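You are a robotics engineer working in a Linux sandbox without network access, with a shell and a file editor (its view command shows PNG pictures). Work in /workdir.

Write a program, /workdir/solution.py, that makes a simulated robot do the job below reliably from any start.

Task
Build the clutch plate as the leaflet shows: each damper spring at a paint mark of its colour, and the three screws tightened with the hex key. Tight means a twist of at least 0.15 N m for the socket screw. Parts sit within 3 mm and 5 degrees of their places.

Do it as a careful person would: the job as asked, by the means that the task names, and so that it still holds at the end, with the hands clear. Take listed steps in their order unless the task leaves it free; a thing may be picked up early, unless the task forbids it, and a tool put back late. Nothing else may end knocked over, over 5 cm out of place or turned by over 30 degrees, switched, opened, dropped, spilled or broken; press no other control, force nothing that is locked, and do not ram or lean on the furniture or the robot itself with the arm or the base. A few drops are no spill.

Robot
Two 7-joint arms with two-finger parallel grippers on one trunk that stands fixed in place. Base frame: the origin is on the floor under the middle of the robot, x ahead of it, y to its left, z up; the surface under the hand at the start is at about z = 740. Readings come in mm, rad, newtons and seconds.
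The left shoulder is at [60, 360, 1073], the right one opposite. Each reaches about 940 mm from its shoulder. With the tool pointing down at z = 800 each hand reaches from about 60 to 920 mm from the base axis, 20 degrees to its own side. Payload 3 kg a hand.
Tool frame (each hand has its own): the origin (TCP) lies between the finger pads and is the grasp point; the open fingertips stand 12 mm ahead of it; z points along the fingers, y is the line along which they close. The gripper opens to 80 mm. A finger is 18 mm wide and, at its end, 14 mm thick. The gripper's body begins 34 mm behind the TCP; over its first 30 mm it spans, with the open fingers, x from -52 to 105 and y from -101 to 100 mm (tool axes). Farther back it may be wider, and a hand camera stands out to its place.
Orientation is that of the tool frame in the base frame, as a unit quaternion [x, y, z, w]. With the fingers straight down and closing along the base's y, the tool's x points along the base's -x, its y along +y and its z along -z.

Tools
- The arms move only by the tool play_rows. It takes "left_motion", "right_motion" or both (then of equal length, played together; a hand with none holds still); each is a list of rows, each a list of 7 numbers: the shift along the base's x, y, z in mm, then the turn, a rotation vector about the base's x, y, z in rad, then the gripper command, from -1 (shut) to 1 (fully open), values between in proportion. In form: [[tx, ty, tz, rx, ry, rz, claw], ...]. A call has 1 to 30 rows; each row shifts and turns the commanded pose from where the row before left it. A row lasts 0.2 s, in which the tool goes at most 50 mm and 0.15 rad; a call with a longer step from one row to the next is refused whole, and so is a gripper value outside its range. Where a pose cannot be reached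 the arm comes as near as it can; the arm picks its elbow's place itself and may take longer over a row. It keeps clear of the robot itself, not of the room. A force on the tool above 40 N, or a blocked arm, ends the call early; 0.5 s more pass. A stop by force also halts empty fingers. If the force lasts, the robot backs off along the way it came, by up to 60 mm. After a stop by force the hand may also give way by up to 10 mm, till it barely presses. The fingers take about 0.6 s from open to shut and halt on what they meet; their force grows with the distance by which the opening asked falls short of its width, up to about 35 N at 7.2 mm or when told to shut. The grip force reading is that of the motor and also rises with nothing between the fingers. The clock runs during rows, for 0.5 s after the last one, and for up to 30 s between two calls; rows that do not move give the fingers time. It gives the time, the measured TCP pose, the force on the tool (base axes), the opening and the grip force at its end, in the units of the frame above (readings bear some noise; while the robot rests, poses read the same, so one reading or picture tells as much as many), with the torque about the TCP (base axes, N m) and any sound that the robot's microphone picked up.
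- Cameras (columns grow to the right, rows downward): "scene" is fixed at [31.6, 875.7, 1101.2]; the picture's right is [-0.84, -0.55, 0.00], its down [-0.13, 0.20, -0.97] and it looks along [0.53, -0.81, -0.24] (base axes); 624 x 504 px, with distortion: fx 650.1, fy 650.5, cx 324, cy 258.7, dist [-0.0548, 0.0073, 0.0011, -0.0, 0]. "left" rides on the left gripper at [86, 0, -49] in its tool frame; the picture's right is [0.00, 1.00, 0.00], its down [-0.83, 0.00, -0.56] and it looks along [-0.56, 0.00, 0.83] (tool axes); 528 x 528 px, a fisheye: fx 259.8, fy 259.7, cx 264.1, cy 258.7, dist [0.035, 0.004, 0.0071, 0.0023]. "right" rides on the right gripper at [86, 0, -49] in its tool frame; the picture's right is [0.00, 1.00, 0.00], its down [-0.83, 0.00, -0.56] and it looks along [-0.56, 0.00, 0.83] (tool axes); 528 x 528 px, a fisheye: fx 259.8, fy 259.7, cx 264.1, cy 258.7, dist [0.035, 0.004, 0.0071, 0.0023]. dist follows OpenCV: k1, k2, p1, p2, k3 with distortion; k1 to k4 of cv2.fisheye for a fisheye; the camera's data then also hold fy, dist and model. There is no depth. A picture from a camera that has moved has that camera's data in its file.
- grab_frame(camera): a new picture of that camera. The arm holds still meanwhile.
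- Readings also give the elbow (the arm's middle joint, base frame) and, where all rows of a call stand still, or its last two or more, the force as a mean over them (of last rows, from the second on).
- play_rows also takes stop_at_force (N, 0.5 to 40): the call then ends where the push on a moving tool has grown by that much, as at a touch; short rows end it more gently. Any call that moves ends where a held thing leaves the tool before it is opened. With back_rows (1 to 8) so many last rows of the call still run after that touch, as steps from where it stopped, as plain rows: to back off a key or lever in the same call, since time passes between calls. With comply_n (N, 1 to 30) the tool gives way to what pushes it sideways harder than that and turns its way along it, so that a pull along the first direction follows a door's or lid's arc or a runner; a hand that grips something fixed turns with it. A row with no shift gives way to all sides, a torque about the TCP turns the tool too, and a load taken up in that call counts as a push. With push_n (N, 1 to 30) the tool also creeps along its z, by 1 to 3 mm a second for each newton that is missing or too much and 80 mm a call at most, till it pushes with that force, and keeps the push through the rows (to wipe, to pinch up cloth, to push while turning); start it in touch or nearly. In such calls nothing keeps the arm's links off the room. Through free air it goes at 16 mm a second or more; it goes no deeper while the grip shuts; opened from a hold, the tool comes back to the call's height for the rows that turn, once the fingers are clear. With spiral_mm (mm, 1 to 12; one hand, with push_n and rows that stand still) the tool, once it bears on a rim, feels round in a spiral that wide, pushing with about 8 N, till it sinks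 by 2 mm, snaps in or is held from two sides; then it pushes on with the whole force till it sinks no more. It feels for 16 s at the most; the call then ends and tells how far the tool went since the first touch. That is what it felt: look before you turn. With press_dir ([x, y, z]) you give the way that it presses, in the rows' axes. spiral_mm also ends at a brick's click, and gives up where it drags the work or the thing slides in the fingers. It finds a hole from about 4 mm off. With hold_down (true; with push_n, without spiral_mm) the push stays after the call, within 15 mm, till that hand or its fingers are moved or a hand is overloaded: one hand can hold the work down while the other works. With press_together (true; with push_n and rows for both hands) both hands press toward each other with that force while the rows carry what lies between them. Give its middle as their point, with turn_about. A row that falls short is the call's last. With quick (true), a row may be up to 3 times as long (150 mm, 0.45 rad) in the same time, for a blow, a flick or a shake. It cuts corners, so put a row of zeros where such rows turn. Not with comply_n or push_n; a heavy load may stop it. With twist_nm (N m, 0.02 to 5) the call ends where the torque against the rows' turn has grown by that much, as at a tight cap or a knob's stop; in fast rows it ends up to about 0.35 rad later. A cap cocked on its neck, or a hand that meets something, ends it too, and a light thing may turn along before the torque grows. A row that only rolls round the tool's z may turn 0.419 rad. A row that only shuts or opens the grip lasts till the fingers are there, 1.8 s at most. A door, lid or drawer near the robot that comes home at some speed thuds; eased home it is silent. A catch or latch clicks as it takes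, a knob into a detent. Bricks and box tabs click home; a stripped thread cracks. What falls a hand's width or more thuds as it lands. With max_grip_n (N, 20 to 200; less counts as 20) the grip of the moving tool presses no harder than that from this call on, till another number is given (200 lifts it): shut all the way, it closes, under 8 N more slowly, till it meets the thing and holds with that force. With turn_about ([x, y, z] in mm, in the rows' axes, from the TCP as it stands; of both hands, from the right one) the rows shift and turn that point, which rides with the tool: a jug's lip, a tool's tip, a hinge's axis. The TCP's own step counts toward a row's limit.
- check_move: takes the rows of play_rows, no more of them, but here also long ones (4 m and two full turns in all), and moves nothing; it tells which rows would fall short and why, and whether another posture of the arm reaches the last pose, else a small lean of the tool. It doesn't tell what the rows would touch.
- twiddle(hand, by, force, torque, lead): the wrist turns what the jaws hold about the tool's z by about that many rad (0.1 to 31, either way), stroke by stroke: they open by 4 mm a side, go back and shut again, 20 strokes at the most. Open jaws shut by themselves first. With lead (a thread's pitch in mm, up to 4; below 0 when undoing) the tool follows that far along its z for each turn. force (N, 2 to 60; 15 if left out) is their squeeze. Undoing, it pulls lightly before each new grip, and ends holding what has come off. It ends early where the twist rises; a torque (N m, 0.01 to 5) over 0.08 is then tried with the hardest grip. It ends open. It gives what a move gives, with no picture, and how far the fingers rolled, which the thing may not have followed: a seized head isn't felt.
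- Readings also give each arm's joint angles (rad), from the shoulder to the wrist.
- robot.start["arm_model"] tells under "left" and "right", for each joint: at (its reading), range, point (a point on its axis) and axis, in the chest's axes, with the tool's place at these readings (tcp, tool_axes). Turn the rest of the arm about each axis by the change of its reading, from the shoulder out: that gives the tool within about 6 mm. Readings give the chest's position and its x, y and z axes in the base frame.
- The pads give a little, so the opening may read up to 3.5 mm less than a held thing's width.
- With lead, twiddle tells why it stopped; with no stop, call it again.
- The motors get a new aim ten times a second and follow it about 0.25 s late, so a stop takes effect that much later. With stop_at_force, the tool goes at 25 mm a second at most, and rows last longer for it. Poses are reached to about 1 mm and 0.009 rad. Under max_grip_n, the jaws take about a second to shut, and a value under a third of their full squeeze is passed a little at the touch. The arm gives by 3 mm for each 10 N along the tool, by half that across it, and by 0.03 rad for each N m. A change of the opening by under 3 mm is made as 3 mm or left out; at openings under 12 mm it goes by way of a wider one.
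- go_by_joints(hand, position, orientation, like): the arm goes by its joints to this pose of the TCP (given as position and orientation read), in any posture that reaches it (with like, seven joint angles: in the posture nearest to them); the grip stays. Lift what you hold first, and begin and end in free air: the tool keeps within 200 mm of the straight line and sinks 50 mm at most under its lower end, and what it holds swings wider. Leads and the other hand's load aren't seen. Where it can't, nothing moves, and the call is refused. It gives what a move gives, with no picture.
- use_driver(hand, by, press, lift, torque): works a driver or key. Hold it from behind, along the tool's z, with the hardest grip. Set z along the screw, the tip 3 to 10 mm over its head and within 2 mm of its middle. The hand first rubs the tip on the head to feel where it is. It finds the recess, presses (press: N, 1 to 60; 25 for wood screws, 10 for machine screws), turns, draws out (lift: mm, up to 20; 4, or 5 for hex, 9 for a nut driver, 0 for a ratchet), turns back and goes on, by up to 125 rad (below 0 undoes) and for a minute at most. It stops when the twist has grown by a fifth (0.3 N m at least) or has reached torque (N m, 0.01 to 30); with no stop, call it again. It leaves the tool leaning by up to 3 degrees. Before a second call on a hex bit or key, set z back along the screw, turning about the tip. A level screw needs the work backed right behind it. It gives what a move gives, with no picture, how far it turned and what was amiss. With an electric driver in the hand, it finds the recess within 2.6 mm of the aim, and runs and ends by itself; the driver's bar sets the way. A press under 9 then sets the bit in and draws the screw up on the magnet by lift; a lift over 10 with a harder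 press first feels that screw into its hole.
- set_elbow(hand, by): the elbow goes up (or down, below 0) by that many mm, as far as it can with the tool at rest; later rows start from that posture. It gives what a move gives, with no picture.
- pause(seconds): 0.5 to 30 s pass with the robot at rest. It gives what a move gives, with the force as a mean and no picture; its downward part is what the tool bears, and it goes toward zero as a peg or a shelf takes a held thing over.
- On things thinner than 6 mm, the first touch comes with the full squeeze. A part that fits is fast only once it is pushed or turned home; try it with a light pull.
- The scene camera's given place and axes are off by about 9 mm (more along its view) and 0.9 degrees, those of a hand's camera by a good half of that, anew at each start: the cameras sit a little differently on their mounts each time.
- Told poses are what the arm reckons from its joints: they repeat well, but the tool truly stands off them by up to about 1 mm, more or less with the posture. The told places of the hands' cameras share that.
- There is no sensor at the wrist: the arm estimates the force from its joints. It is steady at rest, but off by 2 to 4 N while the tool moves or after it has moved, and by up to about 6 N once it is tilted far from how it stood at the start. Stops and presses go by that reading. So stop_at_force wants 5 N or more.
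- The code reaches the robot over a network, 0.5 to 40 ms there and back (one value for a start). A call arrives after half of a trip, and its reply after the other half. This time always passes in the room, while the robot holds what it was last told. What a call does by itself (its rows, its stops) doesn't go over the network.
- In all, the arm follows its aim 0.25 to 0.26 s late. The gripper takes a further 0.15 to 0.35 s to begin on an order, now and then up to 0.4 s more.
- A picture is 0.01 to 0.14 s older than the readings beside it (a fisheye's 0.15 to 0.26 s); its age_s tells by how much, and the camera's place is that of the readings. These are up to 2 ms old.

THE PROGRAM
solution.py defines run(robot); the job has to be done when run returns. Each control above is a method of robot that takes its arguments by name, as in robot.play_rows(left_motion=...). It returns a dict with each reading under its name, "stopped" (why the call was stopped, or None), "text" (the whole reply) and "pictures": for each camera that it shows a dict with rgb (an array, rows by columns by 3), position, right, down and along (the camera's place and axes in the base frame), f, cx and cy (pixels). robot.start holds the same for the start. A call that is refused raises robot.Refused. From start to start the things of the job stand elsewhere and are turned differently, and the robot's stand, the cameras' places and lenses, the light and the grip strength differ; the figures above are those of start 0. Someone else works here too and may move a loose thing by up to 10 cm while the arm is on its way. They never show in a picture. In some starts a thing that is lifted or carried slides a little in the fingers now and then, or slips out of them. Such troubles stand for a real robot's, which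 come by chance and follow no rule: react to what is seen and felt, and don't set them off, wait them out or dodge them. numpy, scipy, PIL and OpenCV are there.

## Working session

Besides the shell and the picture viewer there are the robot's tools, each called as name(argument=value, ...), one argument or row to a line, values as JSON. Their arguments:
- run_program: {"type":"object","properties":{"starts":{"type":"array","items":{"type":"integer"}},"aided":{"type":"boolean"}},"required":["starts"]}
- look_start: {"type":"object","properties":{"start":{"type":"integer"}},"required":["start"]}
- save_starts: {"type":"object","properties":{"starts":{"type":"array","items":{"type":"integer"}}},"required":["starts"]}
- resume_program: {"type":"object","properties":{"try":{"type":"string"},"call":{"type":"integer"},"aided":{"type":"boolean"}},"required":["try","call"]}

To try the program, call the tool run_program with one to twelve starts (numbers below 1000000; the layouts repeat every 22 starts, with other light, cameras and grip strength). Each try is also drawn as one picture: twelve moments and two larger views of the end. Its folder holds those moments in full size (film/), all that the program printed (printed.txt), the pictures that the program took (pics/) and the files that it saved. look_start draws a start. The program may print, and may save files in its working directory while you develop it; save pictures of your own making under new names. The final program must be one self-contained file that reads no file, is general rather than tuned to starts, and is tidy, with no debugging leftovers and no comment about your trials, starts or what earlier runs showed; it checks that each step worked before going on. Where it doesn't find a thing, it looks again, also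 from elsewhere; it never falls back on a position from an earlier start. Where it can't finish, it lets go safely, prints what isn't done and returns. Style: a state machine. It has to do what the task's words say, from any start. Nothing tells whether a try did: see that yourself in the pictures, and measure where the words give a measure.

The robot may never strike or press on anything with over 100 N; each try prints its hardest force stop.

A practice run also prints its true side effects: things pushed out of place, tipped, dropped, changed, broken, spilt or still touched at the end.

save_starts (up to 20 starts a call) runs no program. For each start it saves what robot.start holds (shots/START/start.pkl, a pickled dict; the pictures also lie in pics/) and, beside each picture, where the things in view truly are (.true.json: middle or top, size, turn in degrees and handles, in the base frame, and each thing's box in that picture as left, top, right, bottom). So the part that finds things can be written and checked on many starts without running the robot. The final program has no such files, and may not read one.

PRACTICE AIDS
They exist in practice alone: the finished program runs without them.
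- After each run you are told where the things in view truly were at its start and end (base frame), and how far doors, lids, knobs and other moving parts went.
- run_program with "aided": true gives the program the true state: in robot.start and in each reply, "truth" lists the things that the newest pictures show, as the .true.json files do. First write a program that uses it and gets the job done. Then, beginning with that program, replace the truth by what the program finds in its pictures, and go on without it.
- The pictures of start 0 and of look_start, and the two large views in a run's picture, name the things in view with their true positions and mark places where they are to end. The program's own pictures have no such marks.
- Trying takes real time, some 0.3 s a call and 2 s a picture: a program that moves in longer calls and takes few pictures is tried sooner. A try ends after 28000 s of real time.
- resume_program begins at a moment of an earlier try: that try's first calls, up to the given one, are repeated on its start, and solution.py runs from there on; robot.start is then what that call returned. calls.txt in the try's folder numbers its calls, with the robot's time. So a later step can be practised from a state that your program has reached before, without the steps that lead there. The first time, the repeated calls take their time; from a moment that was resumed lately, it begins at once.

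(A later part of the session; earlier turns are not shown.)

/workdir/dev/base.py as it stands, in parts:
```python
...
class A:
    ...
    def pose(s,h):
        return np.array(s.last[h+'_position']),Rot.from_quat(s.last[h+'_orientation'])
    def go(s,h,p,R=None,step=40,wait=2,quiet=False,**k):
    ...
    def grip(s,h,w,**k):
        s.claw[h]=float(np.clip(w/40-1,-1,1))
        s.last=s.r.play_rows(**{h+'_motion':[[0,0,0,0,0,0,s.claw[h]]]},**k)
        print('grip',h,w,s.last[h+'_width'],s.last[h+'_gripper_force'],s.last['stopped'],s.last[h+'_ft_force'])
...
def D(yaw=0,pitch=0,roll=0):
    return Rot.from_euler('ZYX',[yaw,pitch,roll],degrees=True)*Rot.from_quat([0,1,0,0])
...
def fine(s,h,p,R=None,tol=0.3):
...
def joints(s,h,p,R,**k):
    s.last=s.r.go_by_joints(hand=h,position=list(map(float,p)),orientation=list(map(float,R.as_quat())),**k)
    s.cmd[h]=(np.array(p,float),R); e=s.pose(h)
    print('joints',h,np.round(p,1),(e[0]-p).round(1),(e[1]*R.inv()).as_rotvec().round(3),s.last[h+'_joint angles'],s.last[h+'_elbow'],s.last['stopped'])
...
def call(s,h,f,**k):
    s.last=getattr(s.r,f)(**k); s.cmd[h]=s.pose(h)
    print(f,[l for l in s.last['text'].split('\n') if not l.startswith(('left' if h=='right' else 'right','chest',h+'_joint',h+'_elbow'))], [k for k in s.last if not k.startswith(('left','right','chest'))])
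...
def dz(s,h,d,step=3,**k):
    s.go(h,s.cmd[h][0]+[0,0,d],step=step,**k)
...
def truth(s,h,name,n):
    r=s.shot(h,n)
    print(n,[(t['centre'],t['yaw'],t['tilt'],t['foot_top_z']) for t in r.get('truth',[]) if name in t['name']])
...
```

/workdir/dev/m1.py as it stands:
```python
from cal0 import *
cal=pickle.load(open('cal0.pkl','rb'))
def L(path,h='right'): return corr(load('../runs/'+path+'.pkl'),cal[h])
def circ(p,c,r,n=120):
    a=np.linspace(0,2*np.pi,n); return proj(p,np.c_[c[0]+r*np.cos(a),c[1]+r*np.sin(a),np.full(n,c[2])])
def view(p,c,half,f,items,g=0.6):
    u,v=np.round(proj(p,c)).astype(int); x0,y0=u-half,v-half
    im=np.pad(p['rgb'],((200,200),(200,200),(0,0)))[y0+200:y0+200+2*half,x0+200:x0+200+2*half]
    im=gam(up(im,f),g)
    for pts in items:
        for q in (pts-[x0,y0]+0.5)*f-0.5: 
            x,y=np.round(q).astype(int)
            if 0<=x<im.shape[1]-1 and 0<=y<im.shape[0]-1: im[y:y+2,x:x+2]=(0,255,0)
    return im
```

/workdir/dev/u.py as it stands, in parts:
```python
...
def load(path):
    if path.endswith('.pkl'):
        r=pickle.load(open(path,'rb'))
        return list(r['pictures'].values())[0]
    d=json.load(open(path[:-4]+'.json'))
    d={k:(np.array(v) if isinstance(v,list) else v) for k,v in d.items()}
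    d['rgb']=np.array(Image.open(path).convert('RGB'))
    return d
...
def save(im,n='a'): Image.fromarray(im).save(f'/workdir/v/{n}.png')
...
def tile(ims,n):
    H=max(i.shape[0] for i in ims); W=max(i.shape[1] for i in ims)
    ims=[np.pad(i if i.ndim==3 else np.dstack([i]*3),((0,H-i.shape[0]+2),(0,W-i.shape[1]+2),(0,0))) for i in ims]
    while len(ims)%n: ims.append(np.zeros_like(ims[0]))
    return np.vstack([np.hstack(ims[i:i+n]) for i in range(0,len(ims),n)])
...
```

```bash
cd /workdir; cat $(ls -d runs/*/ | tail -1)printed.txt | cut -c1-190 | grep -v "^left \[.*None\|^right \[.*None\|^grip.* 34 " | head -75
```

```text
joints left [ 480  400 1000] [ 0.   0.  -0.3] [0.    0.002 0.   ] [-0.086, -0.281, -0.009, 2.576, -0.003, 0.848, -0.091] [52.2, 360.1, 1399.1] None
joints right [ 472.3 -270.3  930. ] [ 80.  -22.7 174.3] [ 0.019 -0.316 -1.479] [0.913, -0.342, -0.661, 2.314, -0.534, 0.991, -0.941] [72.9, -425.9, 1392.9] stopped (right hand): the arm was 
grip right 62 62.1 0.1 None [-0.7, 1.4, -2.1]
fine right [ 472.3 -270.3  785. ] [[-80.3, 23.0]] [ 80.3 -23.  174.8] [ 0.017 -0.316 -1.479]
grip right 0 0.0 27.4 None [-1.4, -0.2, -1.1]
w2 [([473.0, -120.0, 761.0], -90.0, 0, [760.0, 763.0]), ([473.0, -270.0, 761.0], -90.0, 0, [760.0, 763.0])]
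joints right [546.2  69.6 900. ] [-0.3  0.5 -0.5] [ 0.003 -0.     0.003] [0.681, 0.504, 0.049, 1.824, -0.031, 0.812, -0.829] [232.0, -214.9, 1310.0] None
fine right [546.2  69.6 795. ] [[0.8, -0.2]] [-0.8  0.2 40.8] [-0.001  0.004  0.003]
w3 [([473.0, -120.0, 761.0], -90.0, 0, [760.0, 763.0]), ([473.0, -270.0, 761.0], -90.0, 0, [760.0, 763.0])]
right [545.4  69.8 829.8] [ 0.8 -0.2  5.9] [0. 0. 0.] stopped in row 3 (right hand): the force on the tool changed by as much as was asked; the commanded pose now lies on the row's line, as 
w4 [([473.0, -120.0, 761.0], -90.0, 0, [760.0, 763.0]), ([473.0, -270.0, 761.0], -90.0, 0, [760.0, 763.0])]
grip right 62 61.9 0.0 None [0.1, 0.3, -0.7]
w5 [([473.0, -120.0, 761.0], -90.0, 0, [760.0, 763.0]), ([473.0, -270.0, 761.0], -90.0, 0, [760.0, 763.0])]
joints right [ 500 -200 1000] [ 0.1 -0.5  0.2] [ 0.    -0.004  0.   ] [0.443, -0.145, -0.094, 2.433, -0.019, 0.85, -0.684] [95.0, -351.9, 1397.9] None
joints left [580 313 850] [-0.1  0.  -0.4] [-0.     0.002 -0.   ] [0.15, 0.304, -0.058, 2.321, 0.035, 0.518, 0.119] [231.8, 339.0, 1349.8] None
grip left 60 60.0 0.0 None [1.1, 1.3, -1.7]
h0 [([578.0, 283.0, 768.0], -91.0, 0, [752.0, 784.0])]
fine left [577.1 283.  800. ] [[-0.4, 0.2], [-0.4, 0.2], [-0.4, 0.2], [-0.4, 0.2], [0.4, -0.7]] [-0.4  0.7 -0.1] [-0.002  0.002  0.005]
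h0 [([578.0, 283.0, 768.0], -91.0, 0, [752.0, 784.0])]
grip left 0 43.0 35.0 None [0.0, -0.4, 2.0]
h1 [([578.0, 284.0, 864.0], -91.0, 0, [847.0, 880.0])]
joints left [545.6  70.  875. ] [-0.3 -0.3  0.1] [ 0.    -0.002 -0.006] [0.588, 0.342, -0.049, 2.168, 0.024, 0.63, 0.517] [215.1, 261.1, 1343.0] None
fine left [545.6  70.  855. ] [[0.1, 0.2]] [-0.1 -0.2 -0.2] [ 0.004 -0.002  0.002]
h2 [([547.0, 70.0, 845.0], -90.0, 0, [829.0, 862.0])]
h3 [([547.0, 70.0, 813.0], -90.0, 0, [797.0, 830.0])]
h4 [([547.0, 70.0, 797.0], -90.0, 0, [781.0, 813.0])]
grip left 60 60.0 0.1 None [-0.3, 0.6, -0.3]
h5 [([547.0, 70.0, 797.0], -90.0, 0, [781.0, 813.0])]
joints left [482.3 269.  880. ] [-0.1  0.2  0. ] [ 0.    -0.003 -0.   ] [0.187, 0.024, 0.026, 2.627, -0.003, 0.489, -1.356] [148.0, 341.2, 1387.1] None
fine left [482.3 269.  785. ] [[0.0, 0.2]] [ 0.  -0.2  0. ] [ 0.    -0.003 -0.   ]
grip left 0 18.5 35.2 None [1.1, 0.0, -0.9]
joints left [500.6  96.  870. ] [-0.3 -0.7  0.3] [-0.003 -0.002 -0.002] [0.314, 0.241, 0.22, 2.356, -0.098, 0.55, -1.485] [200.9, 294.8, 1361.0] None
fine left [500.6  96.  809. ] [[0.3, 0.0]] [-0.3  0.   0. ] [-0.004 -0.     0.002]
grip left 25 24.7 0.0 None [0.9, -0.5, -1.6]
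s04 [([560.0, 445.0, 762.0], -109.0, 0, [752.0, 772.0]), ([472.0, 310.0, 762.0], -180.0, 0, [752.0, 772.0]), ([502.0, 96.0, 784.0], -120.0, 0, [774.0, 794.0])]
joints left [471.3 310.  880. ] [ 0.1  0.3 -0.2] [ 0.002 -0.002  0.002] [0.173, -0.017, -0.052, 2.684, -0.007, 0.473, 0.127] [137.0, 351.0, 1390.0] None
fine left [471.3 310.  785. ] [[0.1, 0.0]] [-0.1  0.   0.1] [ 0.002 -0.002  0.002]
grip left 0 18.5 34.9 None [0.6, -0.5, -1.3]
joints left [545.6  18.  870. ] [-0.1  0.  -0.2] [ 0.002  0.004 -0.002] [0.75, 0.424, -0.14, 2.054, 0.091, 0.672, 0.552] [217.2, 229.0, 1326.8] None
fine left [545.6  18.  809. ] [[0.1, 0.5], [0.0, 0.4], [-0.3, -1.0], [0.1, 0.5], [0.1, 0.5]] [-0.1  0.3  0.6] [ 0.002  0.002 -0.002]
grip left 25 24.5 0.0 None [0.7, -1.4, -0.2]
s14 [([560.0, 445.0, 762.0], -109.0, 0, [752.0, 772.0]), ([547.0, 19.0, 784.0], -179.0, 0, [774.0, 794.0]), ([502.0, 97.0, 784.0], -119.0, 0, [774.0, 794.0])]
joints left [559.3 445.  880. ] [ 0.   0.  -0.1] [-0.    -0.003 -0.002] [-0.82, 0.246, 0.634, 2.372, -0.262, 0.583, -1.887] [192.2, 430.0, 1362.9] None
fine left [559.3 445.  785. ] [[0.1, 0.2]] [-0.1 -0.2  0.1] [-0.002 -0.001 -0.002]
grip left 0 18.5 34.7 None [2.1, -0.2, -2.5]
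joints left [590.6  96.  870. ] [0.4 0.3 0.2] [ 0.001  0.002 -0.003] [0.452, 0.417, 0.009, 2.059, -0.003, 0.668, -0.586] [243.1, 270.0, 1328.9] None
fine left [590.6  96.  809. ] [[0.0, -0.1]] [-0.   0.1 -0.3] [ 0.001  0.002 -0.003]
grip left 25 24.1 0.0 None [3.2, 1.2, -0.6]
s24 [([591.0, 96.0, 784.0], -60.0, 2, [774.0, 794.0]), ([547.0, 19.0, 784.0], -179.0, 0, [774.0, 794.0]), ([501.0, 96.0, 784.0], -120.0, 0, [774.0, 794.0])]
joints left [420.3 269.  880. ] [-0.4  0.4 -0.1] [-0.     0.003 -0.   ] [0.258, -0.126, -0.012, 2.817, -0.002, 0.452, -1.323] [100.9, 350.0, 1397.1] None
fine left [420.3 269.  785. ] [[-0.1, -0.5], [-0.5, 0.2], [0.0, 0.4], [0.0, 0.4], [0.6, -0.2]] [-0.6  0.2  0. ] [-0.     0.003 -0.   ]
grip left 0 18.5 35.1 None [1.3, 0.2, -0.9]
joints left [500.6  44.  870. ] [-0.3 -0.1  0.2] [-0.004 -0.002 -0.   ] [1.047, 0.328, -0.415, 2.25, 0.236, 0.6, -0.59] [175.1, 225.8, 1348.0] None
fine left [500.6  44.  809. ] [[-0.1, -0.1]] [0.1 0.1 0.1] [-0.004 -0.002 -0.002]
grip left 25 24.7 0.1 None [0.8, -0.5, -0.5]
s34 [([421.0, 405.0, 762.0], -90.0, 0, [752.0, 772.0]), ([421.0, 337.0, 762.0], -90.0, 0, [752.0, 772.0]), ([503.0, 44.0, 784.0], -60.0, 20, [771.0, 797.0])]
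joints left [420.3 337.  880. ] [-0.1  0.5  0.2] [-0.001  0.001 -0.   ] [0.918, -0.241, -0.953, 2.834, -0.426, 0.489, -1.21] [96.0, 424.1, 1391.2] None
fine left [420.3 337.  785. ] [[-0.1, 0.1]] [ 0.1 -0.1 -0.4] [-0.001  0.001 -0.   ]
grip left 0 18.5 34.7 None [1.1, -0.3, -1.0]
joints left [545.6 122.  870. ] [ 0.  -0.2  0.2] [ 0.    -0.006 -0.01 ] [1.421, 0.517, -0.953, 2.224, 0.663, 0.709, -0.005] [156.0, 174.1, 1324.2] None
fine left [545.6 122.  809. ] [[0.2, 0.2]] [-0.2 -0.2 -0.1] [ 0.002 -0.004  0.   ]
grip left 25 24.3 0.0 None [1.1, 1.5, -0.8]
s44 [([421.0, 405.0, 762.0], -90.0, 0, [752.0, 772.0]), ([547.0, 122.0, 784.0], 0.0, 0, [774.0, 794.0]), ([502.0, 44.0, 784.0], -60.0, 21, [771.0, 797.0])]
joints left [420.3 405.  880. ] [-0.1  0.3  0. ] [ 0.    -0.003 -0.003] [0.846, -0.274, -1.084, 2.822, -0.517, 0.504, -1.335] [83.1, 444.9, 1388.0] None
fine left [420.3 405.  785. ] [[-0.1, 0.2]] [ 0.1 -0.2 -0.3] [-0.004  0.001 -0.003]
grip left 0 18.5 35.1 None [1.5, -0.6, -1.1]
joints left [590.6  44.  870. ] [ 0.2  0.1 -0.5] [0. 0. 0.] [2.562, -1.333, -1.71, 1.859, -1.379, 1.374, -0.85] [363.8, 461.0, 1136.0] None
fine left [590.6  44.  809. ] [[-0.1, 0.2]] [ 0.1 -0.2  0.3] [0. 0. 0.]
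grip left 25 24.0 0.1 None [4.0, -1.4, -0.6]
s54 [([592.0, 45.0, 785.0], -120.0, 5, [774.0, 797.0]), ([547.0, 122.0, 784.0], 0.0, 0, [774.0, 794.0]), ([501.0, 45.0, 784.0], -61.0, 23, [771.0, 797.0])]
joints left [ 480  400 1000] [ 0.2  0.1 -0.1] [ 0.004 -0.002  0.   ] [1.002, -0.576, -1.073, 2.541, -0.613, 0.993, 0.37] [46.0, 516.0, 1359.0] None
joints right [ 472.3 -120.3  930. ] [-0.2  0.   0.3] [-0.001  0.001  0.001] [0.541, 0.012, -0.014, 2.461, -0.002, 0.668, -1.044] [135.0, -315.8, 1388.0] None
grip right 62 61.9 0.0 None [-2.1, 0.6, -1.6]
fine right [ 472.3 -120.3  785. ] [[0.3, 0.4], [-0.5, 0.0], [-0.6, -0.1], [0.1, 0.5], [0.6, -0.3]] [-0.6  0.3  0.3] [ 0.     0.003 -0.003]
grip right 0 57.1 35.1 None [-0.5, 0.0, 0.3]
```

```bash
cd /workdir; ls -l --time-style=full-iso runs/007_start0/ | awk '{print $7,$9}' | sort | sed -n '2,4p;50,70p'; ls -l --time-style=full-iso solution.py; sed -n '1,40p' runs/007_start0/calls.txt | tr '\n' ';'; grep -n "blocked" runs/007_start0/printed.txt | cut -c150-400 | head -3; tail -3 runs/007_start0/calls.txt
```

```text
00:00:00.000000000 calls.txt
00:00:00.000000000 film.png
09:07:39.493202209 solution.py
09:21:38.911622058 x4.pkl
09:21:58.469990192 x5.pkl
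09:22:18.465000249 b0.pkl
09:22:46.974174331 b2.pkl
09:22:59.685183639 b3.pkl
09:23:26.202183382 b4.pkl
09:23:38.557452949 b5.pkl
09:23:46.741327975 c0.pkl
09:23:55.299393313 c1.pkl
09:24:30.160781458 c2.pkl
09:24:58.545811729 c3.pkl
09:25:36.318510950 c4.pkl
09:25:52.320972185 pics
09:25:52.341279936 c5.pkl
09:25:52.341279936 printed.txt
09:26:28.290478622 film
-rw-r--r-- 1 agent agent 6143 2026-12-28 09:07:09.342530669 +0000 solution.py
1 1.4 s go_by_joints;2 5.6 s go_by_joints;3 6.7 s play_rows;4 8.6 s play_rows;5 8.6 s grab_frame;6 10.2 s play_rows;7 11.5 s play_rows;8 13.4 s play_rows;9 15.3 s play_rows;10 15.3 s grab_frame;11 17.3 s go_by_joints;12 18.5 s play_rows;13 18.5 s grab_frame;14 19.8 s play_rows;15 19.8 s grab_frame;16 21.3 s play_rows;17 23.0 s play_rows;18 23.0 s grab_frame;19 24.9 s go_by_joints;20 26.5 s go_by_joints;21 27.6 s play_rows;22 27.6 s grab_frame;23 27.6 s grab_frame;24 29.1 s play_rows;25 30.3 s play_rows;26 31.4 s play_rows;27 32.5 s play_rows;28 33.6 s play_rows;29 34.7 s play_rows;30 34.7 s grab_frame;31 36.6 s play_rows;32 38.0 s play_rows;33 39.9 s play_rows;34 41.4 s play_rows;35 41.4 s grab_frame;36 42.8 s go_by_joints;37 44.1 s play_rows;38 44.1 s grab_frame;39 48.2 s play_rows;40 48.2 s grab_frame; 1392.9] stopped (right hand): the arm was blocked; the commanded pose is now the measured one
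236 291.3 s play_rows
237 293.1 s play_rows
238 293.1 s grab_frame
```

```bash
cd /workdir
cat >> dev/base.py <<'EOF'
class Kin:
    def __init__(s,start,h):
        m=start['arm_model'][h]; s.h=h
        M=np.array(start['chest axes']).T; o=np.array(start['chest position'])
        s.at=np.array(m['at']); s.rng=np.array(m['range'])
        s.pt=np.array(m['point'])@M.T+o; s.ax=np.array(m['axis'])@M.T; s.ax/=np.linalg.norm(s.ax,axis=1)[:,None]
        s.tcp=M@np.array(m['tcp'])+o; s.R=Rot.from_matrix(M@np.array(m['tool_axes']).T).as_matrix()
    def fk(s,q):
        R=np.eye(3); t=np.zeros(3); P=[];Ax=[]
        Rs=Rot.from_rotvec(s.ax*(q-s.at)[:,None]).as_matrix()
        for i in range(7):
            P.append(R@s.pt[i]+t); Ax.append(R@s.ax[i])
            t=t+R@(s.pt[i]-Rs[i]@s.pt[i]); R=R@Rs[i]
        return R@s.tcp+t,R@s.R,np.array(P),np.array(Ax)
    def ik(s,p,R,q0,j3=0):
        q=np.array(q0,float); R=R.as_matrix()
        for it in range(60):
            x,M,P,Ax=s.fk(q)
            e=np.r_[(p-x)/300,Rot.from_matrix(R@M.T).as_rotvec(),j3-q[2]]
            if np.abs(e).max()<1e-4: return q
            J=np.vstack([np.cross(Ax,x-P).T/300,Ax.T,np.eye(7)[2]])
            d=np.linalg.solve(J.T@J+1e-4*np.eye(7),J.T@e); q+=d*min(1,0.5/np.abs(d).max())
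        return None
    def ok(s,q): return q is not None and np.all(q>s.rng[:,0]+0.05) and np.all(q<s.rng[:,1]-0.05)
    def solve(s,p,R,j3=0):
        best=[]
        for j7 in(-2.5,-0.8,1):
            q=s.ik(np.array(p,float),R,[0.3,0.2,0,2.2,0,0.8,j7],j3)
            if s.ok(q): best.append(q)
        return best
EOF
cd dev; python3 -c "
from base import *
st=pickle.load(open('../shots/0/start.pkl','rb'))
K={h:Kin(st,h) for h in('left','right')}
print(K['right'].fk(np.array([2.082, -0.503, -1.471, 2.477, 0.826, 0.337, -1.819]))[::2])
def t(h,p,R,j3=0):
    Q=K[h].solve(p,R,j3); print(h,p,[q.round(2).tolist() for q in Q[:1]], len(Q), K[h].fk(Q[0])[2][[3,5]].round().tolist() if Q else None)
for yaw in range(-180,181,45): print(yaw,end=' '); t('right',[472,-270,780],D(yaw))
for yaw in (-90,0,90): t('right',[252,-313,752],D(yaw)); t('right',[303,-430,860],D(yaw)); t('right',[807,-288,770],D(yaw)); t('left',[799,-30,800],D(yaw))
for y in(-50,50):
  for a in (0,30,45,60,90): t('right',[450,y,1000],D(90,-a)); t('left',[450,y,1000],D(-90,-a))
"
```

```text
(array([ 478.04891614,  -24.29894152, 1000.35704284]), array([[  59.944     , -359.876     , 1073.        ],
       [  59.944     , -359.876     , 1073.        ],
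       [ 134.49974097, -492.76663485, 1349.82949808],
       [ 202.60444635, -446.28804025, 1353.81201173],
       [ 392.18470624, -170.63852573, 1148.01040496],
       [ 392.18470624, -170.63852573, 1148.01040496],
       [ 477.89966695, -101.43989084, 1063.99108768]]))
-180 right [472, -270, 780] [[0.21, 0.32, 0.0, 2.63, 0.0, 0.2, -2.93]] 2 [[233.0, -322.0, 1347.0], [386.0, -289.0, 987.0]]
-135 right [472, -270, 780] [] 0 None
-90 right [472, -270, 780] [[0.21, 0.32, -0.0, 2.63, -0.0, 0.2, 1.79]] 2 [[233.0, -322.0, 1347.0], [386.0, -289.0, 987.0]]
-45 right [472, -270, 780] [[0.21, 0.32, -0.0, 2.62, -0.0, 0.2, 1.0]] 2 [[233.0, -322.0, 1347.0], [386.0, -289.0, 987.0]]
0 right [472, -270, 780] [[0.21, 0.32, -0.0, 2.62, -0.0, 0.2, 0.21]] 3 [[233.0, -322.0, 1347.0], [386.0, -289.0, 987.0]]
45 right [472, -270, 780] [[0.21, 0.32, -0.0, 2.62, -0.0, 0.2, -0.57]] 3 [[233.0, -322.0, 1347.0], [386.0, -289.0, 987.0]]
90 right [472, -270, 780] [[0.21, 0.32, -0.0, 2.62, -0.0, 0.2, -1.36]] 3 [[233.0, -322.0, 1347.0], [386.0, -289.0, 987.0]]
135 right [472, -270, 780] [[0.21, 0.32, -0.0, 2.63, -0.0, 0.2, -2.14]] 3 [[233.0, -322.0, 1347.0], [386.0, -289.0, 987.0]]
180 right [472, -270, 780] [[0.21, 0.32, 0.0, 2.63, 0.0, 0.2, -2.93]] 2 [[233.0, -322.0, 1347.0], [386.0, -289.0, 987.0]]
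right [252, -313, 752] [] 0 None
right [303, -430, 860] [] 0 None
right [807, -288, 770] [[0.1, 1.05, 0.0, 1.22, -0.0, 0.87, 1.67]] 2 [[373.0, -330.0, 1160.0], [719.0, -296.0, 977.0]]
left [799, -30, 800] [] 0 None
right [252, -313, 752] [] 0 None
right [303, -430, 860] [] 0 None
right [807, -288, 770] [[0.1, 1.05, 0.0, 1.22, -0.0, 0.88, 0.1]] 3 [[373.0, -330.0, 1160.0], [719.0, -296.0, 977.0]]
left [799, -30, 800] [] 0 None
right [252, -313, 752] [] 0 None
right [303, -430, 860] [] 0 None
right [807, -288, 770] [[0.1, 1.05, 0.0, 1.22, -0.0, 0.88, -1.47]] 3 [[373.0, -330.0, 1160.0], [719.0, -296.0, 977.0]]
left [799, -30, 800] [] 0 None
right [450, -50, 1000] [[0.67, -0.06, -0.0, 2.33, -0.0, 0.87, -0.9]] 3 [[110.0, -320.0, 1393.0], [381.0, -105.0, 1207.0]]
left [450, -50, 1000] [[0.81, 0.13, -0.0, 2.09, -0.0, 0.92, -0.76]] 3 [[145.0, 271.0, 1375.0], [389.0, 14.0, 1207.0]]
right [450, -50, 1000] [[0.6, -0.13, -0.0, 2.5, 0.8, 0.61, -1.59]] 3 [[92.0, -337.0, 1397.0], [362.0, -152.0, 1180.0]]
left [450, -50, 1000] [[0.77, 0.03, -0.0, 2.32, 0.77, 0.54, -1.43]] 3 [[127.0, 295.0, 1386.0], [363.0, 65.0, 1173.0]]
right [450, -50, 1000] [[0.55, -0.13, -0.0, 2.52, 1.23, 0.69, -2.0]] 3 [[95.0, -338.0, 1397.0], [370.0, -170.0, 1172.0]]
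left [450, -50, 1000] [[0.75, 0.03, -0.0, 2.34, 1.3, 0.57, -1.9]] 3 [[128.0, 297.0, 1386.0], [367.0, 76.0, 1167.0]]
right [450, -50, 1000] [[0.46, -0.1, -0.0, 2.54, 1.53, 0.89, -2.3]] 3 [[106.0, -337.0, 1395.0], [385.0, -200.0, 1155.0]]
left [450, -50, 1000] [[0.68, 0.05, -0.0, 2.37, 1.68, 0.75, -2.27]] 3 [[136.0, 299.0, 1385.0], [383.0, 101.0, 1153.0]]
right [450, -50, 1000] [[0.29, 0.1, 0.0, 2.56, 1.82, 1.44, -2.67]] 3 [[168.0, -328.0, 1380.0], [410.0, -257.0, 1079.0]]
left [450, -50, 1000] [[0.53, 0.19, 0.0, 2.42, 2.03, 1.31, -2.67]] 2 [[181.0, 290.0, 1368.0], [410.0, 157.0, 1078.0]]
right [450, 50, 1000] [[0.81, 0.13, -0.0, 2.09, -0.0, 0.92, -0.76]] 3 [[145.0, -271.0, 1376.0], [389.0, -14.0, 1207.0]]
left [450, 50, 1000] [[0.67, -0.06, -0.0, 2.33, -0.0, 0.87, -0.9]] 3 [[110.0, 320.0, 1393.0], [381.0, 105.0, 1207.0]]
right [450, 50, 1000] [[0.77, 0.03, -0.0, 2.32, 0.77, 0.54, -1.43]] 3 [[127.0, -295.0, 1386.0], [363.0, -64.0, 1173.0]]
left [450, 50, 1000] [[0.6, -0.13, -0.0, 2.5, 0.8, 0.61, -1.59]] 3 [[92.0, 338.0, 1397.0], [362.0, 152.0, 1180.0]]
right [450, 50, 1000] [[0.75, 0.03, -0.0, 2.34, 1.3, 0.57, -1.9]] 3 [[128.0, -297.0, 1386.0], [367.0, -76.0, 1167.0]]
left [450, 50, 1000] [[0.55, -0.13, -0.0, 2.52, 1.23, 0.69, -2.0]] 3 [[95.0, 339.0, 1397.0], [370.0, 171.0, 1172.0]]
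right [450, 50, 1000] [[0.68, 0.05, -0.0, 2.37, 1.68, 0.75, -2.27]] 3 [[136.0, -299.0, 1385.0], [383.0, -101.0, 1153.0]]
left [450, 50, 1000] [[0.46, -0.1, -0.0, 2.54, 1.53, 0.89, -2.3]] 3 [[106.0, 337.0, 1395.0], [385.0, 200.0, 1155.0]]
right [450, 50, 1000] [[0.52, 0.19, 0.0, 2.43, 2.03, 1.31, -2.67]] 2 [[181.0, -290.0, 1368.0], [410.0, -157.0, 1079.0]]
left [450, 50, 1000] [[0.29, 0.1, 0.0, 2.56, 1.83, 1.44, -2.67]] 3 [[168.0, 328.0, 1379.0], [410.0, 257.0, 1078.0]]
```

```bash
cd /workdir; cp shots/0/start.pkl dev/start0.pkl; cat >> dev/base.py <<'EOF'
def jk(s,h,p,R):
    if not hasattr(s,'K'):
        st=pickle.load(open('/workdir/dev/start0.pkl','rb')) if 'arm_model' not in s.r.start else s.r.start
        s.K={g:Kin(st,g) for g in('left','right')}
    Q=s.K[h].solve(p,R); s.joints(h,p,R,like=list(map(float,Q[0])))
A.jk=jk
EOF
cat dev/base.py > solution.py; cat >> solution.py <<'EOF'
def run(robot):
    a=A(robot); h='right'; print('arm_model' in robot.start)
    CR=np.array([546.2,69.6])
    a.jk(h,[404.3,-158.3,850],D(20)); a.grip(h,26)
    a.fine(h,[404.3,-158.3,790],D(20)); a.truth(h,'screw','k0')
    a.go(h,[404.3,-158.3,778.5],step=5); a.grip(h,0); a.dz(h,16); a.dz(h,60,step=30); a.truth(h,'screw','k1')
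    P=CR+[-70,0]
    a.jk(h,[*P,870],D(20)); a.fine(h,[*P,825],D(20)); a.truth(h,'screw','k2')
    a.dz(h,-12,step=1.5,stop_at_force=6); a.truth(h,'screw','k3'); print(a.last['right_position'])
    a.call(h,'twiddle',hand=h,by=6.3,force=15,lead=1.25); a.claw[h]=a.last['right_width']/40-1; a.truth(h,'screw','k4')
    a.grip(h,26); a.dz(h,50,step=20); a.truth(h,'screw','k5')
    a.jk(h,[402.3,-280.3,930],D(90)); a.grip(h,40); a.fine(h,[402.3,-280.3,890],D(90)); a.truth(h,'key','k6')
    a.go(h,[402.3,-280.3,860],step=10); a.grip(h,0); a.dz(h,50,step=8); a.dz(h,60,step=30); a.truth(h,'key','k7')
    a.jk(h,[*P,970],D(0)); a.fine(h,[*P,812+108+6],D(0)); a.truth(h,'screw','k8')
    a.call(h,'use_driver',hand=h,by=80,press=10,lift=5,torque=0.5); a.truth(h,'screw','k9')
EOF
```

```text
(no output)
```

resume_program(
  try="007_start0",
  call=238,
  aided=true,
)

```text
start 0: the program ran to its end; ended at 424 s after 44 calls; force stops 1, the hardest at 40 N; side effects: clutch key is still touched; pressed on wallx- with the arm or base; picture: runs/008_start0/film.png
truly, at the start (base frame, mm): splined hub middle [607.0, 332.0, 768.0], turned -90.0 degrees; damper cover middle [611.0, -266.0, 759.0], turned -179.0 degrees; friction washer middle [473.0, -120.0, 761.0], turned -90.0 degrees; friction washer middle [473.0, -270.0, 761.0], turned -90.0 degrees; blue preload ring middle [473.0, -195.0, 761.0], turned -90.0 degrees; red damper spring middle [560.0, 445.0, 762.0], turned -109.0 degrees; yellow damper spring middle [421.0, 405.0, 762.0], turned -90.0 degrees; red damper spring middle [472.0, 310.0, 762.0], turned -180.0 degrees; yellow damper spring middle [421.0, 337.0, 762.0], turned -90.0 degrees; red damper spring middle [483.0,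 269.0, 762.0], turned -90.0 degrees; yellow damper spring middle [421.0, 269.0, 762.0], turned -90.0 degrees; socket screw middle [359.0, -36.0, 750.0], turned 148.0 degrees; socket screw middle [405.0, -158.0, 763.0], turned -90.0 degrees; socket screw middle [357.0, -198.0, 750.0], turned -165.0 degrees; long hex key middle [403.0, -280.0, 810.0], turned -90.0 degrees; clutch plate leaflet middle [836.0, 15.0, 873.0], turned -94.0 degrees
truly, at the end (base frame, mm): splined hub middle [547.0, 70.0, 797.0], turned -90.0 degrees; damper cover middle [548.0, 70.0, 799.0], turned 150.0 degrees; friction washer middle [546.0, 70.0, 788.0], turned -90.0 degrees; friction washer middle [473.0, -270.0, 761.0], turned -90.0 degrees; blue preload ring middle [547.0, 69.0, 790.0], turned -90.0 degrees; red damper spring middle [593.0, 96.0, 784.0], turned -60.0 degrees; yellow damper spring middle [592.0, 44.0, 784.0], turned -121.0 degrees; red damper spring middle [547.0, 18.0, 784.0], turned 180.0 degrees; yellow damper spring middle [547.0, 122.0, 784.0], turned 0.0 degrees; red damper spring middle [502.0, 96.0, 784.0], turned -121.0 degrees; yellow damper spring middle [502.0, 44.0, 784.0], turned -59.0 degrees; socket screw middle [359.0, -36.0, 750.0], turned 148.0 degrees; socket screw middle [477.0, 70.0, 797.0], turned -136.0 degrees; socket screw middle [357.0, -198.0, 750.0], turned -165.0 degrees; long hex key middle [476.0, 69.0, 866.0], turned 131.0 degrees; lined clutch disc middle [547.0, 70.0, 788.0], turned -90.0 degrees
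172 N', 'stops so far: 2, the hardest at 40 N', 'fingers rolled: 6.301', 'strokes: 4'] ['stopped', 'text', 'clock', 'hardest press of base, trunk or arm so far', 'stops so far', 'fingers rolled', 'strokes', 'truth', 'pictures']
k4 [([359.0, -36.0, 750.0], 148.0, 180, [740.0, 760.0]), ([477.0, 70.0, 799.0], -81.0, 0, [789.0, 809.0]), ([357.0, -198.0, 750.0], -165.0, 180, [740.0, 760.0])]
grip right 26 25.8 0.0 None [-0.9, 1.1, -1.7]
right [476.5  70.1 865.1] [ 0.1 -0.3 -0.4] [-0.002 -0.     0.   ] None [-1.4, 1.0, -2.0]
k5 [([359.0, -36.0, 750.0], 148.0, 180, [740.0, 760.0]), ([477.0, 70.0, 799.0], -81.0, 0, [789.0, 809.0]), ([357.0, -198.0, 750.0], -165.0, 180, [740.0, 760.0])]
joints right [ 402.3 -280.3  930. ] [-0.2  0.  -0.4] [ 0.003 -0.     0.003] [0.244, -0.347, -0.017, 2.859, -0.005, 0.63, -1.342] [31.0, -369.0, 1397.9] None
grip right 40 39.8 0.0 None [0.0, 0.0, -1.6]
fine right [ 402.3 -280.3  890. ] [[0.5, 0.4], [-0.4, -0.2], [-0.4, -0.1], [-0.4, -0.1], [-0.4, -0.1]] [-0.4 -0.6  0. ] [ 0.003 -0.     0.003]
k6 [([403.0, -280.0, 810.0], -86.0, 0, [752.0, 868.0])]
right [ 402.3 -280.3  860. ] [-0.1 -0.4 -0.2] [ 0.003 -0.     0.003] None [-1.2, 1.3, -0.6]
grip right 0 15.0 35.2 None [-1.1, 1.3, -0.6]
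right [ 402.3 -280.3  910. ] [-0.7 -0.3  0. ] [ 0.003 -0.     0.003] None [-1.1, 1.0, -1.5]
right [ 402.3 -280.3  970. ] [-1.  -0.5 -0.2] [ 0.003 -0.     0.003] None [-1.7, 0.7, -1.6]
k7 [([402.0, -280.0, 920.0], -90.0, 0, [862.0, 978.0])]
joints right [476.2  69.6 970. ] [-0.   0.3 -0.4] [-0.002  0.002 -0.002] [0.775, 0.264, 0.03, 1.995, -0.01, 0.885, 0.81] [174.0, -244.9, 1357.1] None
fine right [476.2  69.6 926. ] [[0.2, 0.0]] [-0.2  0.   0. ] [-0.002  0.002 -0.002]
k8 [([359.0, -36.0, 750.0], 148.0, 180, [740.0, 760.0]), ([477.0, 70.0, 799.0], -81.0, 0, [789.0, 809.0]), ([357.0, -198.0, 750.0], -165.0, 180, [740.0, 760.0])]
use_driver ['clock: 423.6', 'right_position: [475.7, 68.4, 914.7]', 'right_orientation: [0.418, 0.908, 0.0, 0.001]', 'right_ft_force: [-0.1, 1.1, -1.3]', 'right_moment: [-0.23, -0.09, -0.23]', 'right_width: 14.6', 'right_gripper_force: 35.3', 'hardest press of base, trunk or arm so far: 172 N', 'stops so far: 2, the hardest at 40 N', 'turned: 4.032'] ['stopped', 'text', 'clock', 'hardest press of base, trunk or arm so far', 'stops so far', 'turned', 'truth', 'pictures']
k9 [([359.0, -36.0, 750.0], 148.0, 180, [740.0, 760.0]), ([477.0, 70.0, 797.0], -136.0, 0, [787.0, 807.0]), ([357.0, -198.0, 750.0], -165.0, 180, [740.0, 760.0])]
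```

```bash
cd /workdir; d=$(ls -d runs/*/ | tail -1); cat ${d}printed.txt | cut -c1-900 | grep -v "^left \[.*None\|^right \[.*None" | head -30;  ls -l --time-style=full-iso $d | awk '{print $7,$9}' | sort | grep k; tail -5 $d/calls.txt
```

```text
True
joints right [ 404.3 -158.3  850. ] [ 0.2 -0.6 -0.3] [0.    0.    0.003] [0.569, 0.042, -0.038, 2.731, 0.005, 0.367, 0.175] [141.8, -310.8, 1385.1] None
grip right 26 26.5 0.0 None [0.6, 1.7, -1.8]
fine right [ 404.3 -158.3  790. ] [[-0.5, 0.4], [0.3, -0.4], [0.3, -0.4], [-0.3, 0.5], [-0.3, 0.5]] [-0.1  0.6  0. ] [0.    0.    0.003]
k0 [([359.0, -36.0, 750.0], 148.0, 180, [740.0, 760.0]), ([405.0, -158.0, 763.0], -90.0, 0, [753.0, 773.0]), ([357.0, -198.0, 750.0], -165.0, 180, [740.0, 760.0])]
grip right 0 12.1 34.9 None [-1.3, 0.2, -0.1]
k1 [([359.0, -36.0, 750.0], 148.0, 180, [740.0, 760.0]), ([405.0, -158.0, 840.0], -90.0, 0, [830.0, 850.0]), ([357.0, -198.0, 750.0], -165.0, 180, [740.0, 760.0])]
joints right [476.2  69.6 870. ] [ 0.3 -0.1 -0.3] [0.    0.    0.003] [0.768, 0.429, 0.033, 2.04, -0.023, 0.672, 0.466] [206.8, -213.9, 1326.0] None
fine right [476.2  69.6 825. ] [[-0.3, -0.4], [0.2, 0.0]] [-0.2  0.  -0.1] [0.    0.    0.003]
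k2 [([359.0, -36.0, 750.0], 148.0, 180, [740.0, 760.0]), ([477.0, 70.0, 810.0], -90.0, 0, [800.0, 820.0]), ([357.0, -198.0, 750.0], -165.0, 180, [740.0, 760.0])]
right [476.2  69.6 813. ] [-0.5  0.2  2.4] [0.    0.    0.003] stopped in row 8 (right hand): the force on the tool changed by as much as was asked; the commanded pose now lies on the row's line, as far along as the tool got [-1.5, 1.5, -0.9]
k3 [([359.0, -36.0, 750.0], 148.0, 180, [740.0, 760.0]), ([477.0, 70.0, 800.0], -88.0, 0, [790.0, 810.0]), ([357.0, -198.0, 750.0], -165.0, 180, [740.0, 760.0])]
[475.7, 69.8, 815.4]
twiddle ['clock: 344.0', 'right_position: [476.5, 70.1, 815.1]', 'right_orientation: [-0.157, 0.988, 0.002, -0.002]', 'right_ft_force: [-1.0, 1.1, -1.9]', 'right_mean force: [-0.96, 1.16, -1.8]', 'right_moment: [-0.06, 0.08, -0.12]', 'right_width: 20.7', 'right_gripper_force: 0.0', 'hardest press of base, trunk or arm so far: 172 N', 'stops so far: 2, the hardest at 40 N', 'fingers rolled: 6.301', 'strokes: 4'] ['stopped', 'text', 'clock', 'hardest press of base, trunk or arm so far', 'stops so far', 'fingers rolled', 'strokes', 'truth', 'pictures']
k4 [([359.0, -36.0, 750.0], 148.0, 180, [740.0, 760.0]), ([477.0, 70.0, 799.0], -81.0, 0, [789.0, 809.0]), ([357.0, -198.0, 750.0], -165.0, 180, [740.0, 760.0])]
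grip right 26 25.8 0.0 None [-0.9, 1.1, -1.7]
k5 [([359.0, -36.0, 750.0], 148.0, 180, [740.0, 760.0]), ([477.0, 70.0, 799.0], -81.0, 0, [789.0, 809.0]), ([357.0, -198.0, 750.0], -165.0, 180, [740.0, 760.0])]
joints right [ 402.3 -280.3  930. ] [-0.2  0.  -0.4] [ 0.003 -0.     0.003] [0.244, -0.347, -0.017, 2.859, -0.005, 0.63, -1.342] [31.0, -369.0, 1397.9] None
grip right 40 39.8 0.0 None [0.0, 0.0, -1.6]
fine right [ 402.3 -280.3  890. ] [[0.5, 0.4], [-0.4, -0.2], [-0.4, -0.1], [-0.4, -0.1], [-0.4, -0.1]] [-0.4 -0.6  0. ] [ 0.003 -0.     0.003]
k6 [([403.0, -280.0, 810.0], -86.0, 0, [752.0, 868.0])]
grip right 0 15.0 35.2 None [-1.1, 1.3, -0.6]
k7 [([402.0, -280.0, 920.0], -90.0, 0, [862.0, 978.0])]
joints right [476.2  69.6 970. ] [-0.   0.3 -0.4] [-0.002  0.002 -0.002] [0.775, 0.264, 0.03, 1.995, -0.01, 0.885, 0.81] [174.0, -244.9, 1357.1] None
fine right [476.2  69.6 926. ] [[0.2, 0.0]] [-0.2  0.   0. ] [-0.002  0.002 -0.002]
k8 [([359.0, -36.0, 750.0], 148.0, 180, [740.0, 760.0]), ([477.0, 70.0, 799.0], -81.0, 0, [789.0, 809.0]), ([357.0, -198.0, 750.0], -165.0, 180, [740.0, 760.0])]
use_driver ['clock: 423.6', 'right_position: [475.7, 68.4, 914.7]', 'right_orientation: [0.418, 0.908, 0.0, 0.001]', 'right_ft_force: [-0.1, 1.1, -1.3]', 'right_moment: [-0.23, -0.09, -0.23]', 'right_width: 14.6', 'right_gripper_force: 35.3', 'hardest press of base, trunk or arm so far: 172 N', 'stops so far: 2, the hardest at 40 N', 'turned: 4.032'] ['stopped', 'text', 'clock', 'hardest press of base, trunk or arm so far', 'stops so far', 'turned', 'truth', 'pictures']
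k9 [([359.0, -36.0, 750.0], 148.0, 180, [740.0, 760.0]), ([477.0, 70.0, 797.0], -136.0, 0, [787.0, 807.0]), ([357.0, -198.0, 750.0], -165.0, 180, [740.0, 760.0])]
09:44:55.502677649 k0.pkl
09:45:27.095665619 k1.pkl
09:45:40.812587044 k2.pkl
09:45:54.034426270 k3.pkl
09:48:20.684477220 k4.pkl
09:48:25.408959950 k5.pkl
09:48:43.474965856 k6.pkl
09:49:02.529989900 k7.pkl
09:49:13.858799326 k8.pkl
09:54:44.714356517 k9.pkl
278 367.5 s go_by_joints
279 369.0 s play_rows
280 369.0 s grab_frame
281 423.6 s use_driver
282 423.6 s grab_frame
```

```bash
cd /workdir/dev; python3 -c "
from m1 import *
for n in ['k4','k9']: print(pickle.load(open('../runs/008_start0/'+n+'.pkl','rb'))['state']['stopped'])
save(gam(tile([L('008_start0/'+n)['rgb'] for n in ['k2','k3','k5','k7','k8','k9']],3),0.8))
"; cat ../runs/008_start0/calls.txt | sed -n '256,282p' | tr '\n' ';'
```

```text
None
None
256 314.1 s grab_frame;257 316.3 s play_rows;258 316.3 s grab_frame;259 344.0 s twiddle;260 344.0 s grab_frame;261 345.1 s play_rows;262 346.7 s play_rows;263 346.7 s grab_frame;264 349.8 s go_by_joints;265 350.9 s play_rows;266 352.2 s play_rows;267 353.3 s play_rows;268 354.4 s play_rows;269 355.5 s play_rows;270 356.6 s play_rows;271 357.7 s play_rows;272 357.7 s grab_frame;273 359.2 s play_rows;274 360.4 s play_rows;275 362.6 s play_rows;276 363.9 s play_rows;277 363.9 s grab_frame;278 367.5 s go_by_joints;279 369.0 s play_rows;280 369.0 s grab_frame;281 423.6 s use_driver;282 423.6 s grab_frame;
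```

View /workdir/v/a.png

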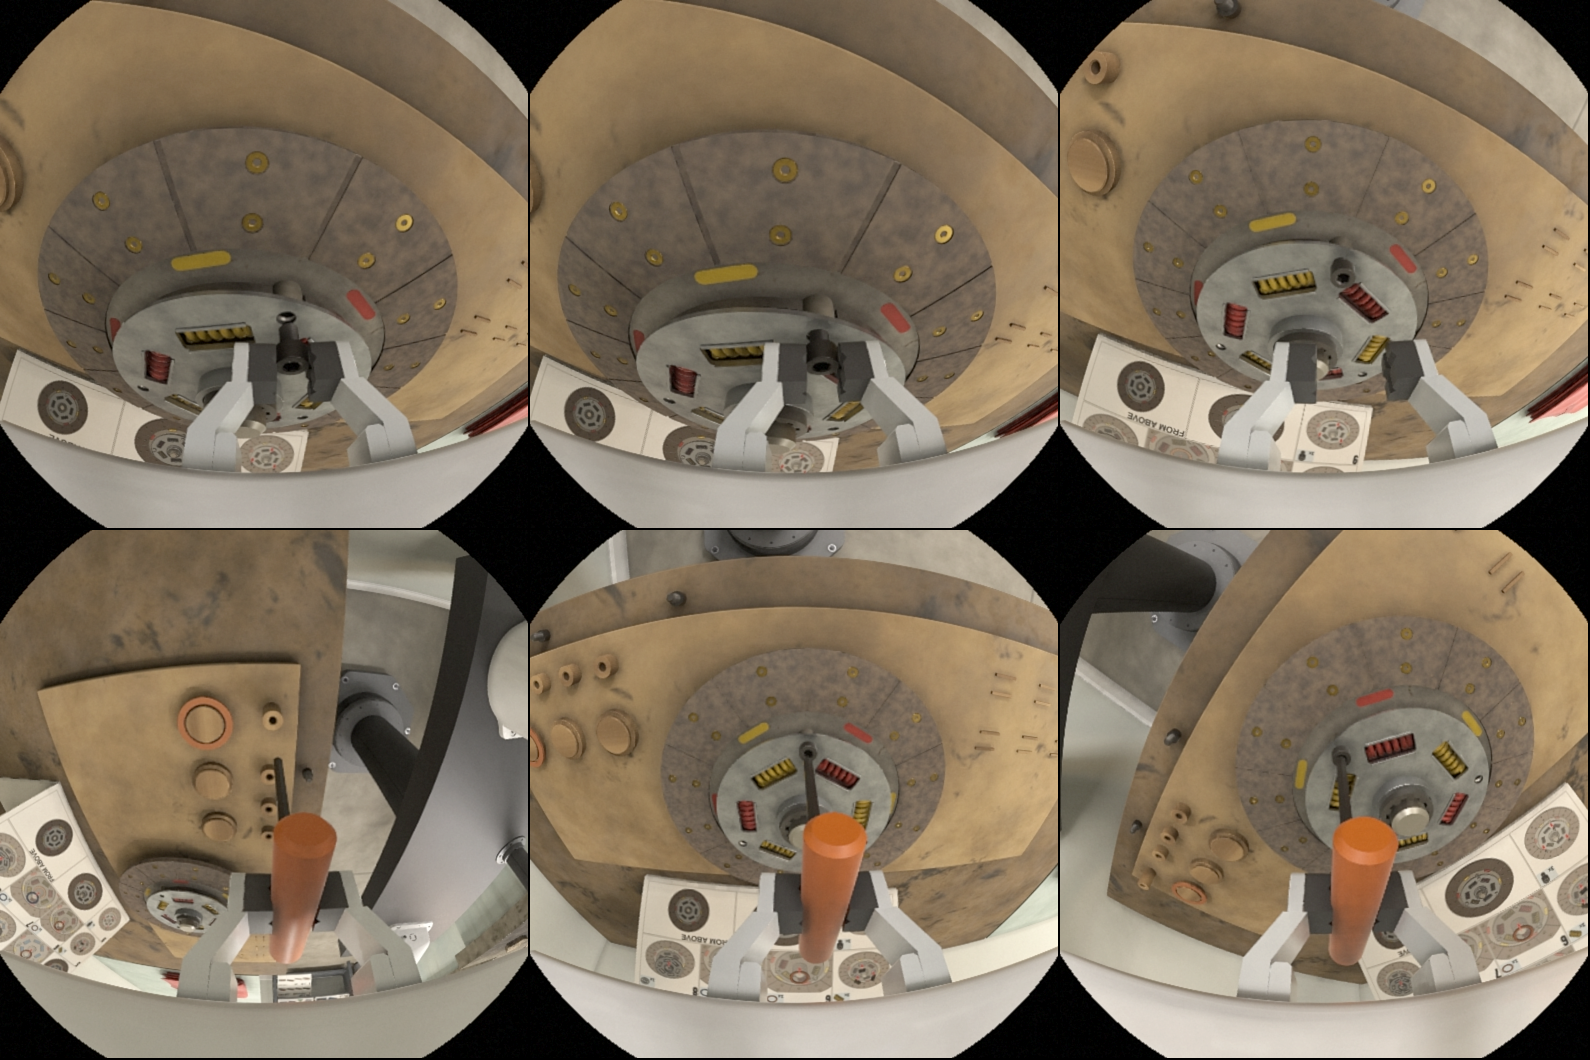

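```bash
cd /workdir; cat dev/base.py > solution.py; cat >> solution.py <<'EOF'
def run(robot):
    a=A(robot); h='right'
    def play(rows,tag,**k):
        a.last=robot.play_rows(right_motion=[list(map(float,r)) for r in rows],**k); r=a.last
        print(tag,r['clock'],r['right_position'],'j7',r['right_joint angles'][6],'F',r['right_ft_force'],'M',r['right_moment'],'w',r['right_width'],(r['stopped'] or '')[:150])
        a.cmd[h]=a.pose(h); return r
    def roll(ang,dz,claw):
        n=int(np.ceil(abs(ang)/0.41)); return [[0,0,dz/n,0,0,-ang/n,claw]]*n
    CR=np.array([546.2,69.6])
    a.jk(h,[404.3,-158.3,820],D(20)); a.grip(h,26)
    a.go(h,[404.3,-158.3,778.5],step=15); a.grip(h,0); a.dz(h,70,step=20)
    P=CR+[-70,0]
    a.jk(h,[*P,870],D(20)); a.fine(h,[*P,825],D(20))
    a.dz(h,-11.5,step=3); a.truth(h,'screw','k3')
    c=22/40-1
    play(roll(1.4,-0.3,-1),'f0'); 
    play([[0,0,0,0,0,0,c]],'open'); play(roll(-5.3,0,c),'back'); play([[0,0,0,0,0,0,-1]],'shut')
    play(roll(5.3,-1.05,-1),'f1',twist_nm=0.1); a.truth(h,'screw','k4')
    a.grip(h,26); a.dz(h,50,step=20); a.truth(h,'screw','k5')
    a.jk(h,[402.3,-280.3,900],D(90)); a.grip(h,40)
    a.go(h,[402.3,-280.3,860],step=10); a.grip(h,0); a.dz(h,100,step=15); a.truth(h,'key','k7')
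    a.jk(h,[*P,970],D(240)); a.fine(h,[*P,809+108+3],D(240)); a.truth(h,'screw','k8')
    play([[0,0,-1.5,0,0,0,-1]]*4,'touch')
    for i in range(6):
        play([[0,0,-0.5,0,0,-0.1,-1]]*2,'seek')
    a.truth(h,'key','k9')
    play(roll(5.236-1.2,-0.8,-1),'turn',twist_nm=0.3); a.truth(h,'screw','k10')
    for i in range(3):
        play([[0,0,0,0,0,0.06,-1]]+[[0,0,4.5,0,0,0,-1]]*2+[[0,0,0,0,0,0,-1]]+roll(-5.236,0,-1),'back'); a.truth(h,'key',f'l{i}')
        play([[0,0,-3,0,0,0,-1]]*3,'in')
        play(roll(5.296,-1.04,-1),'turn',twist_nm=0.3); a.truth(h,'screw',f'm{i}')
EOF
```

```text
(no output)
```

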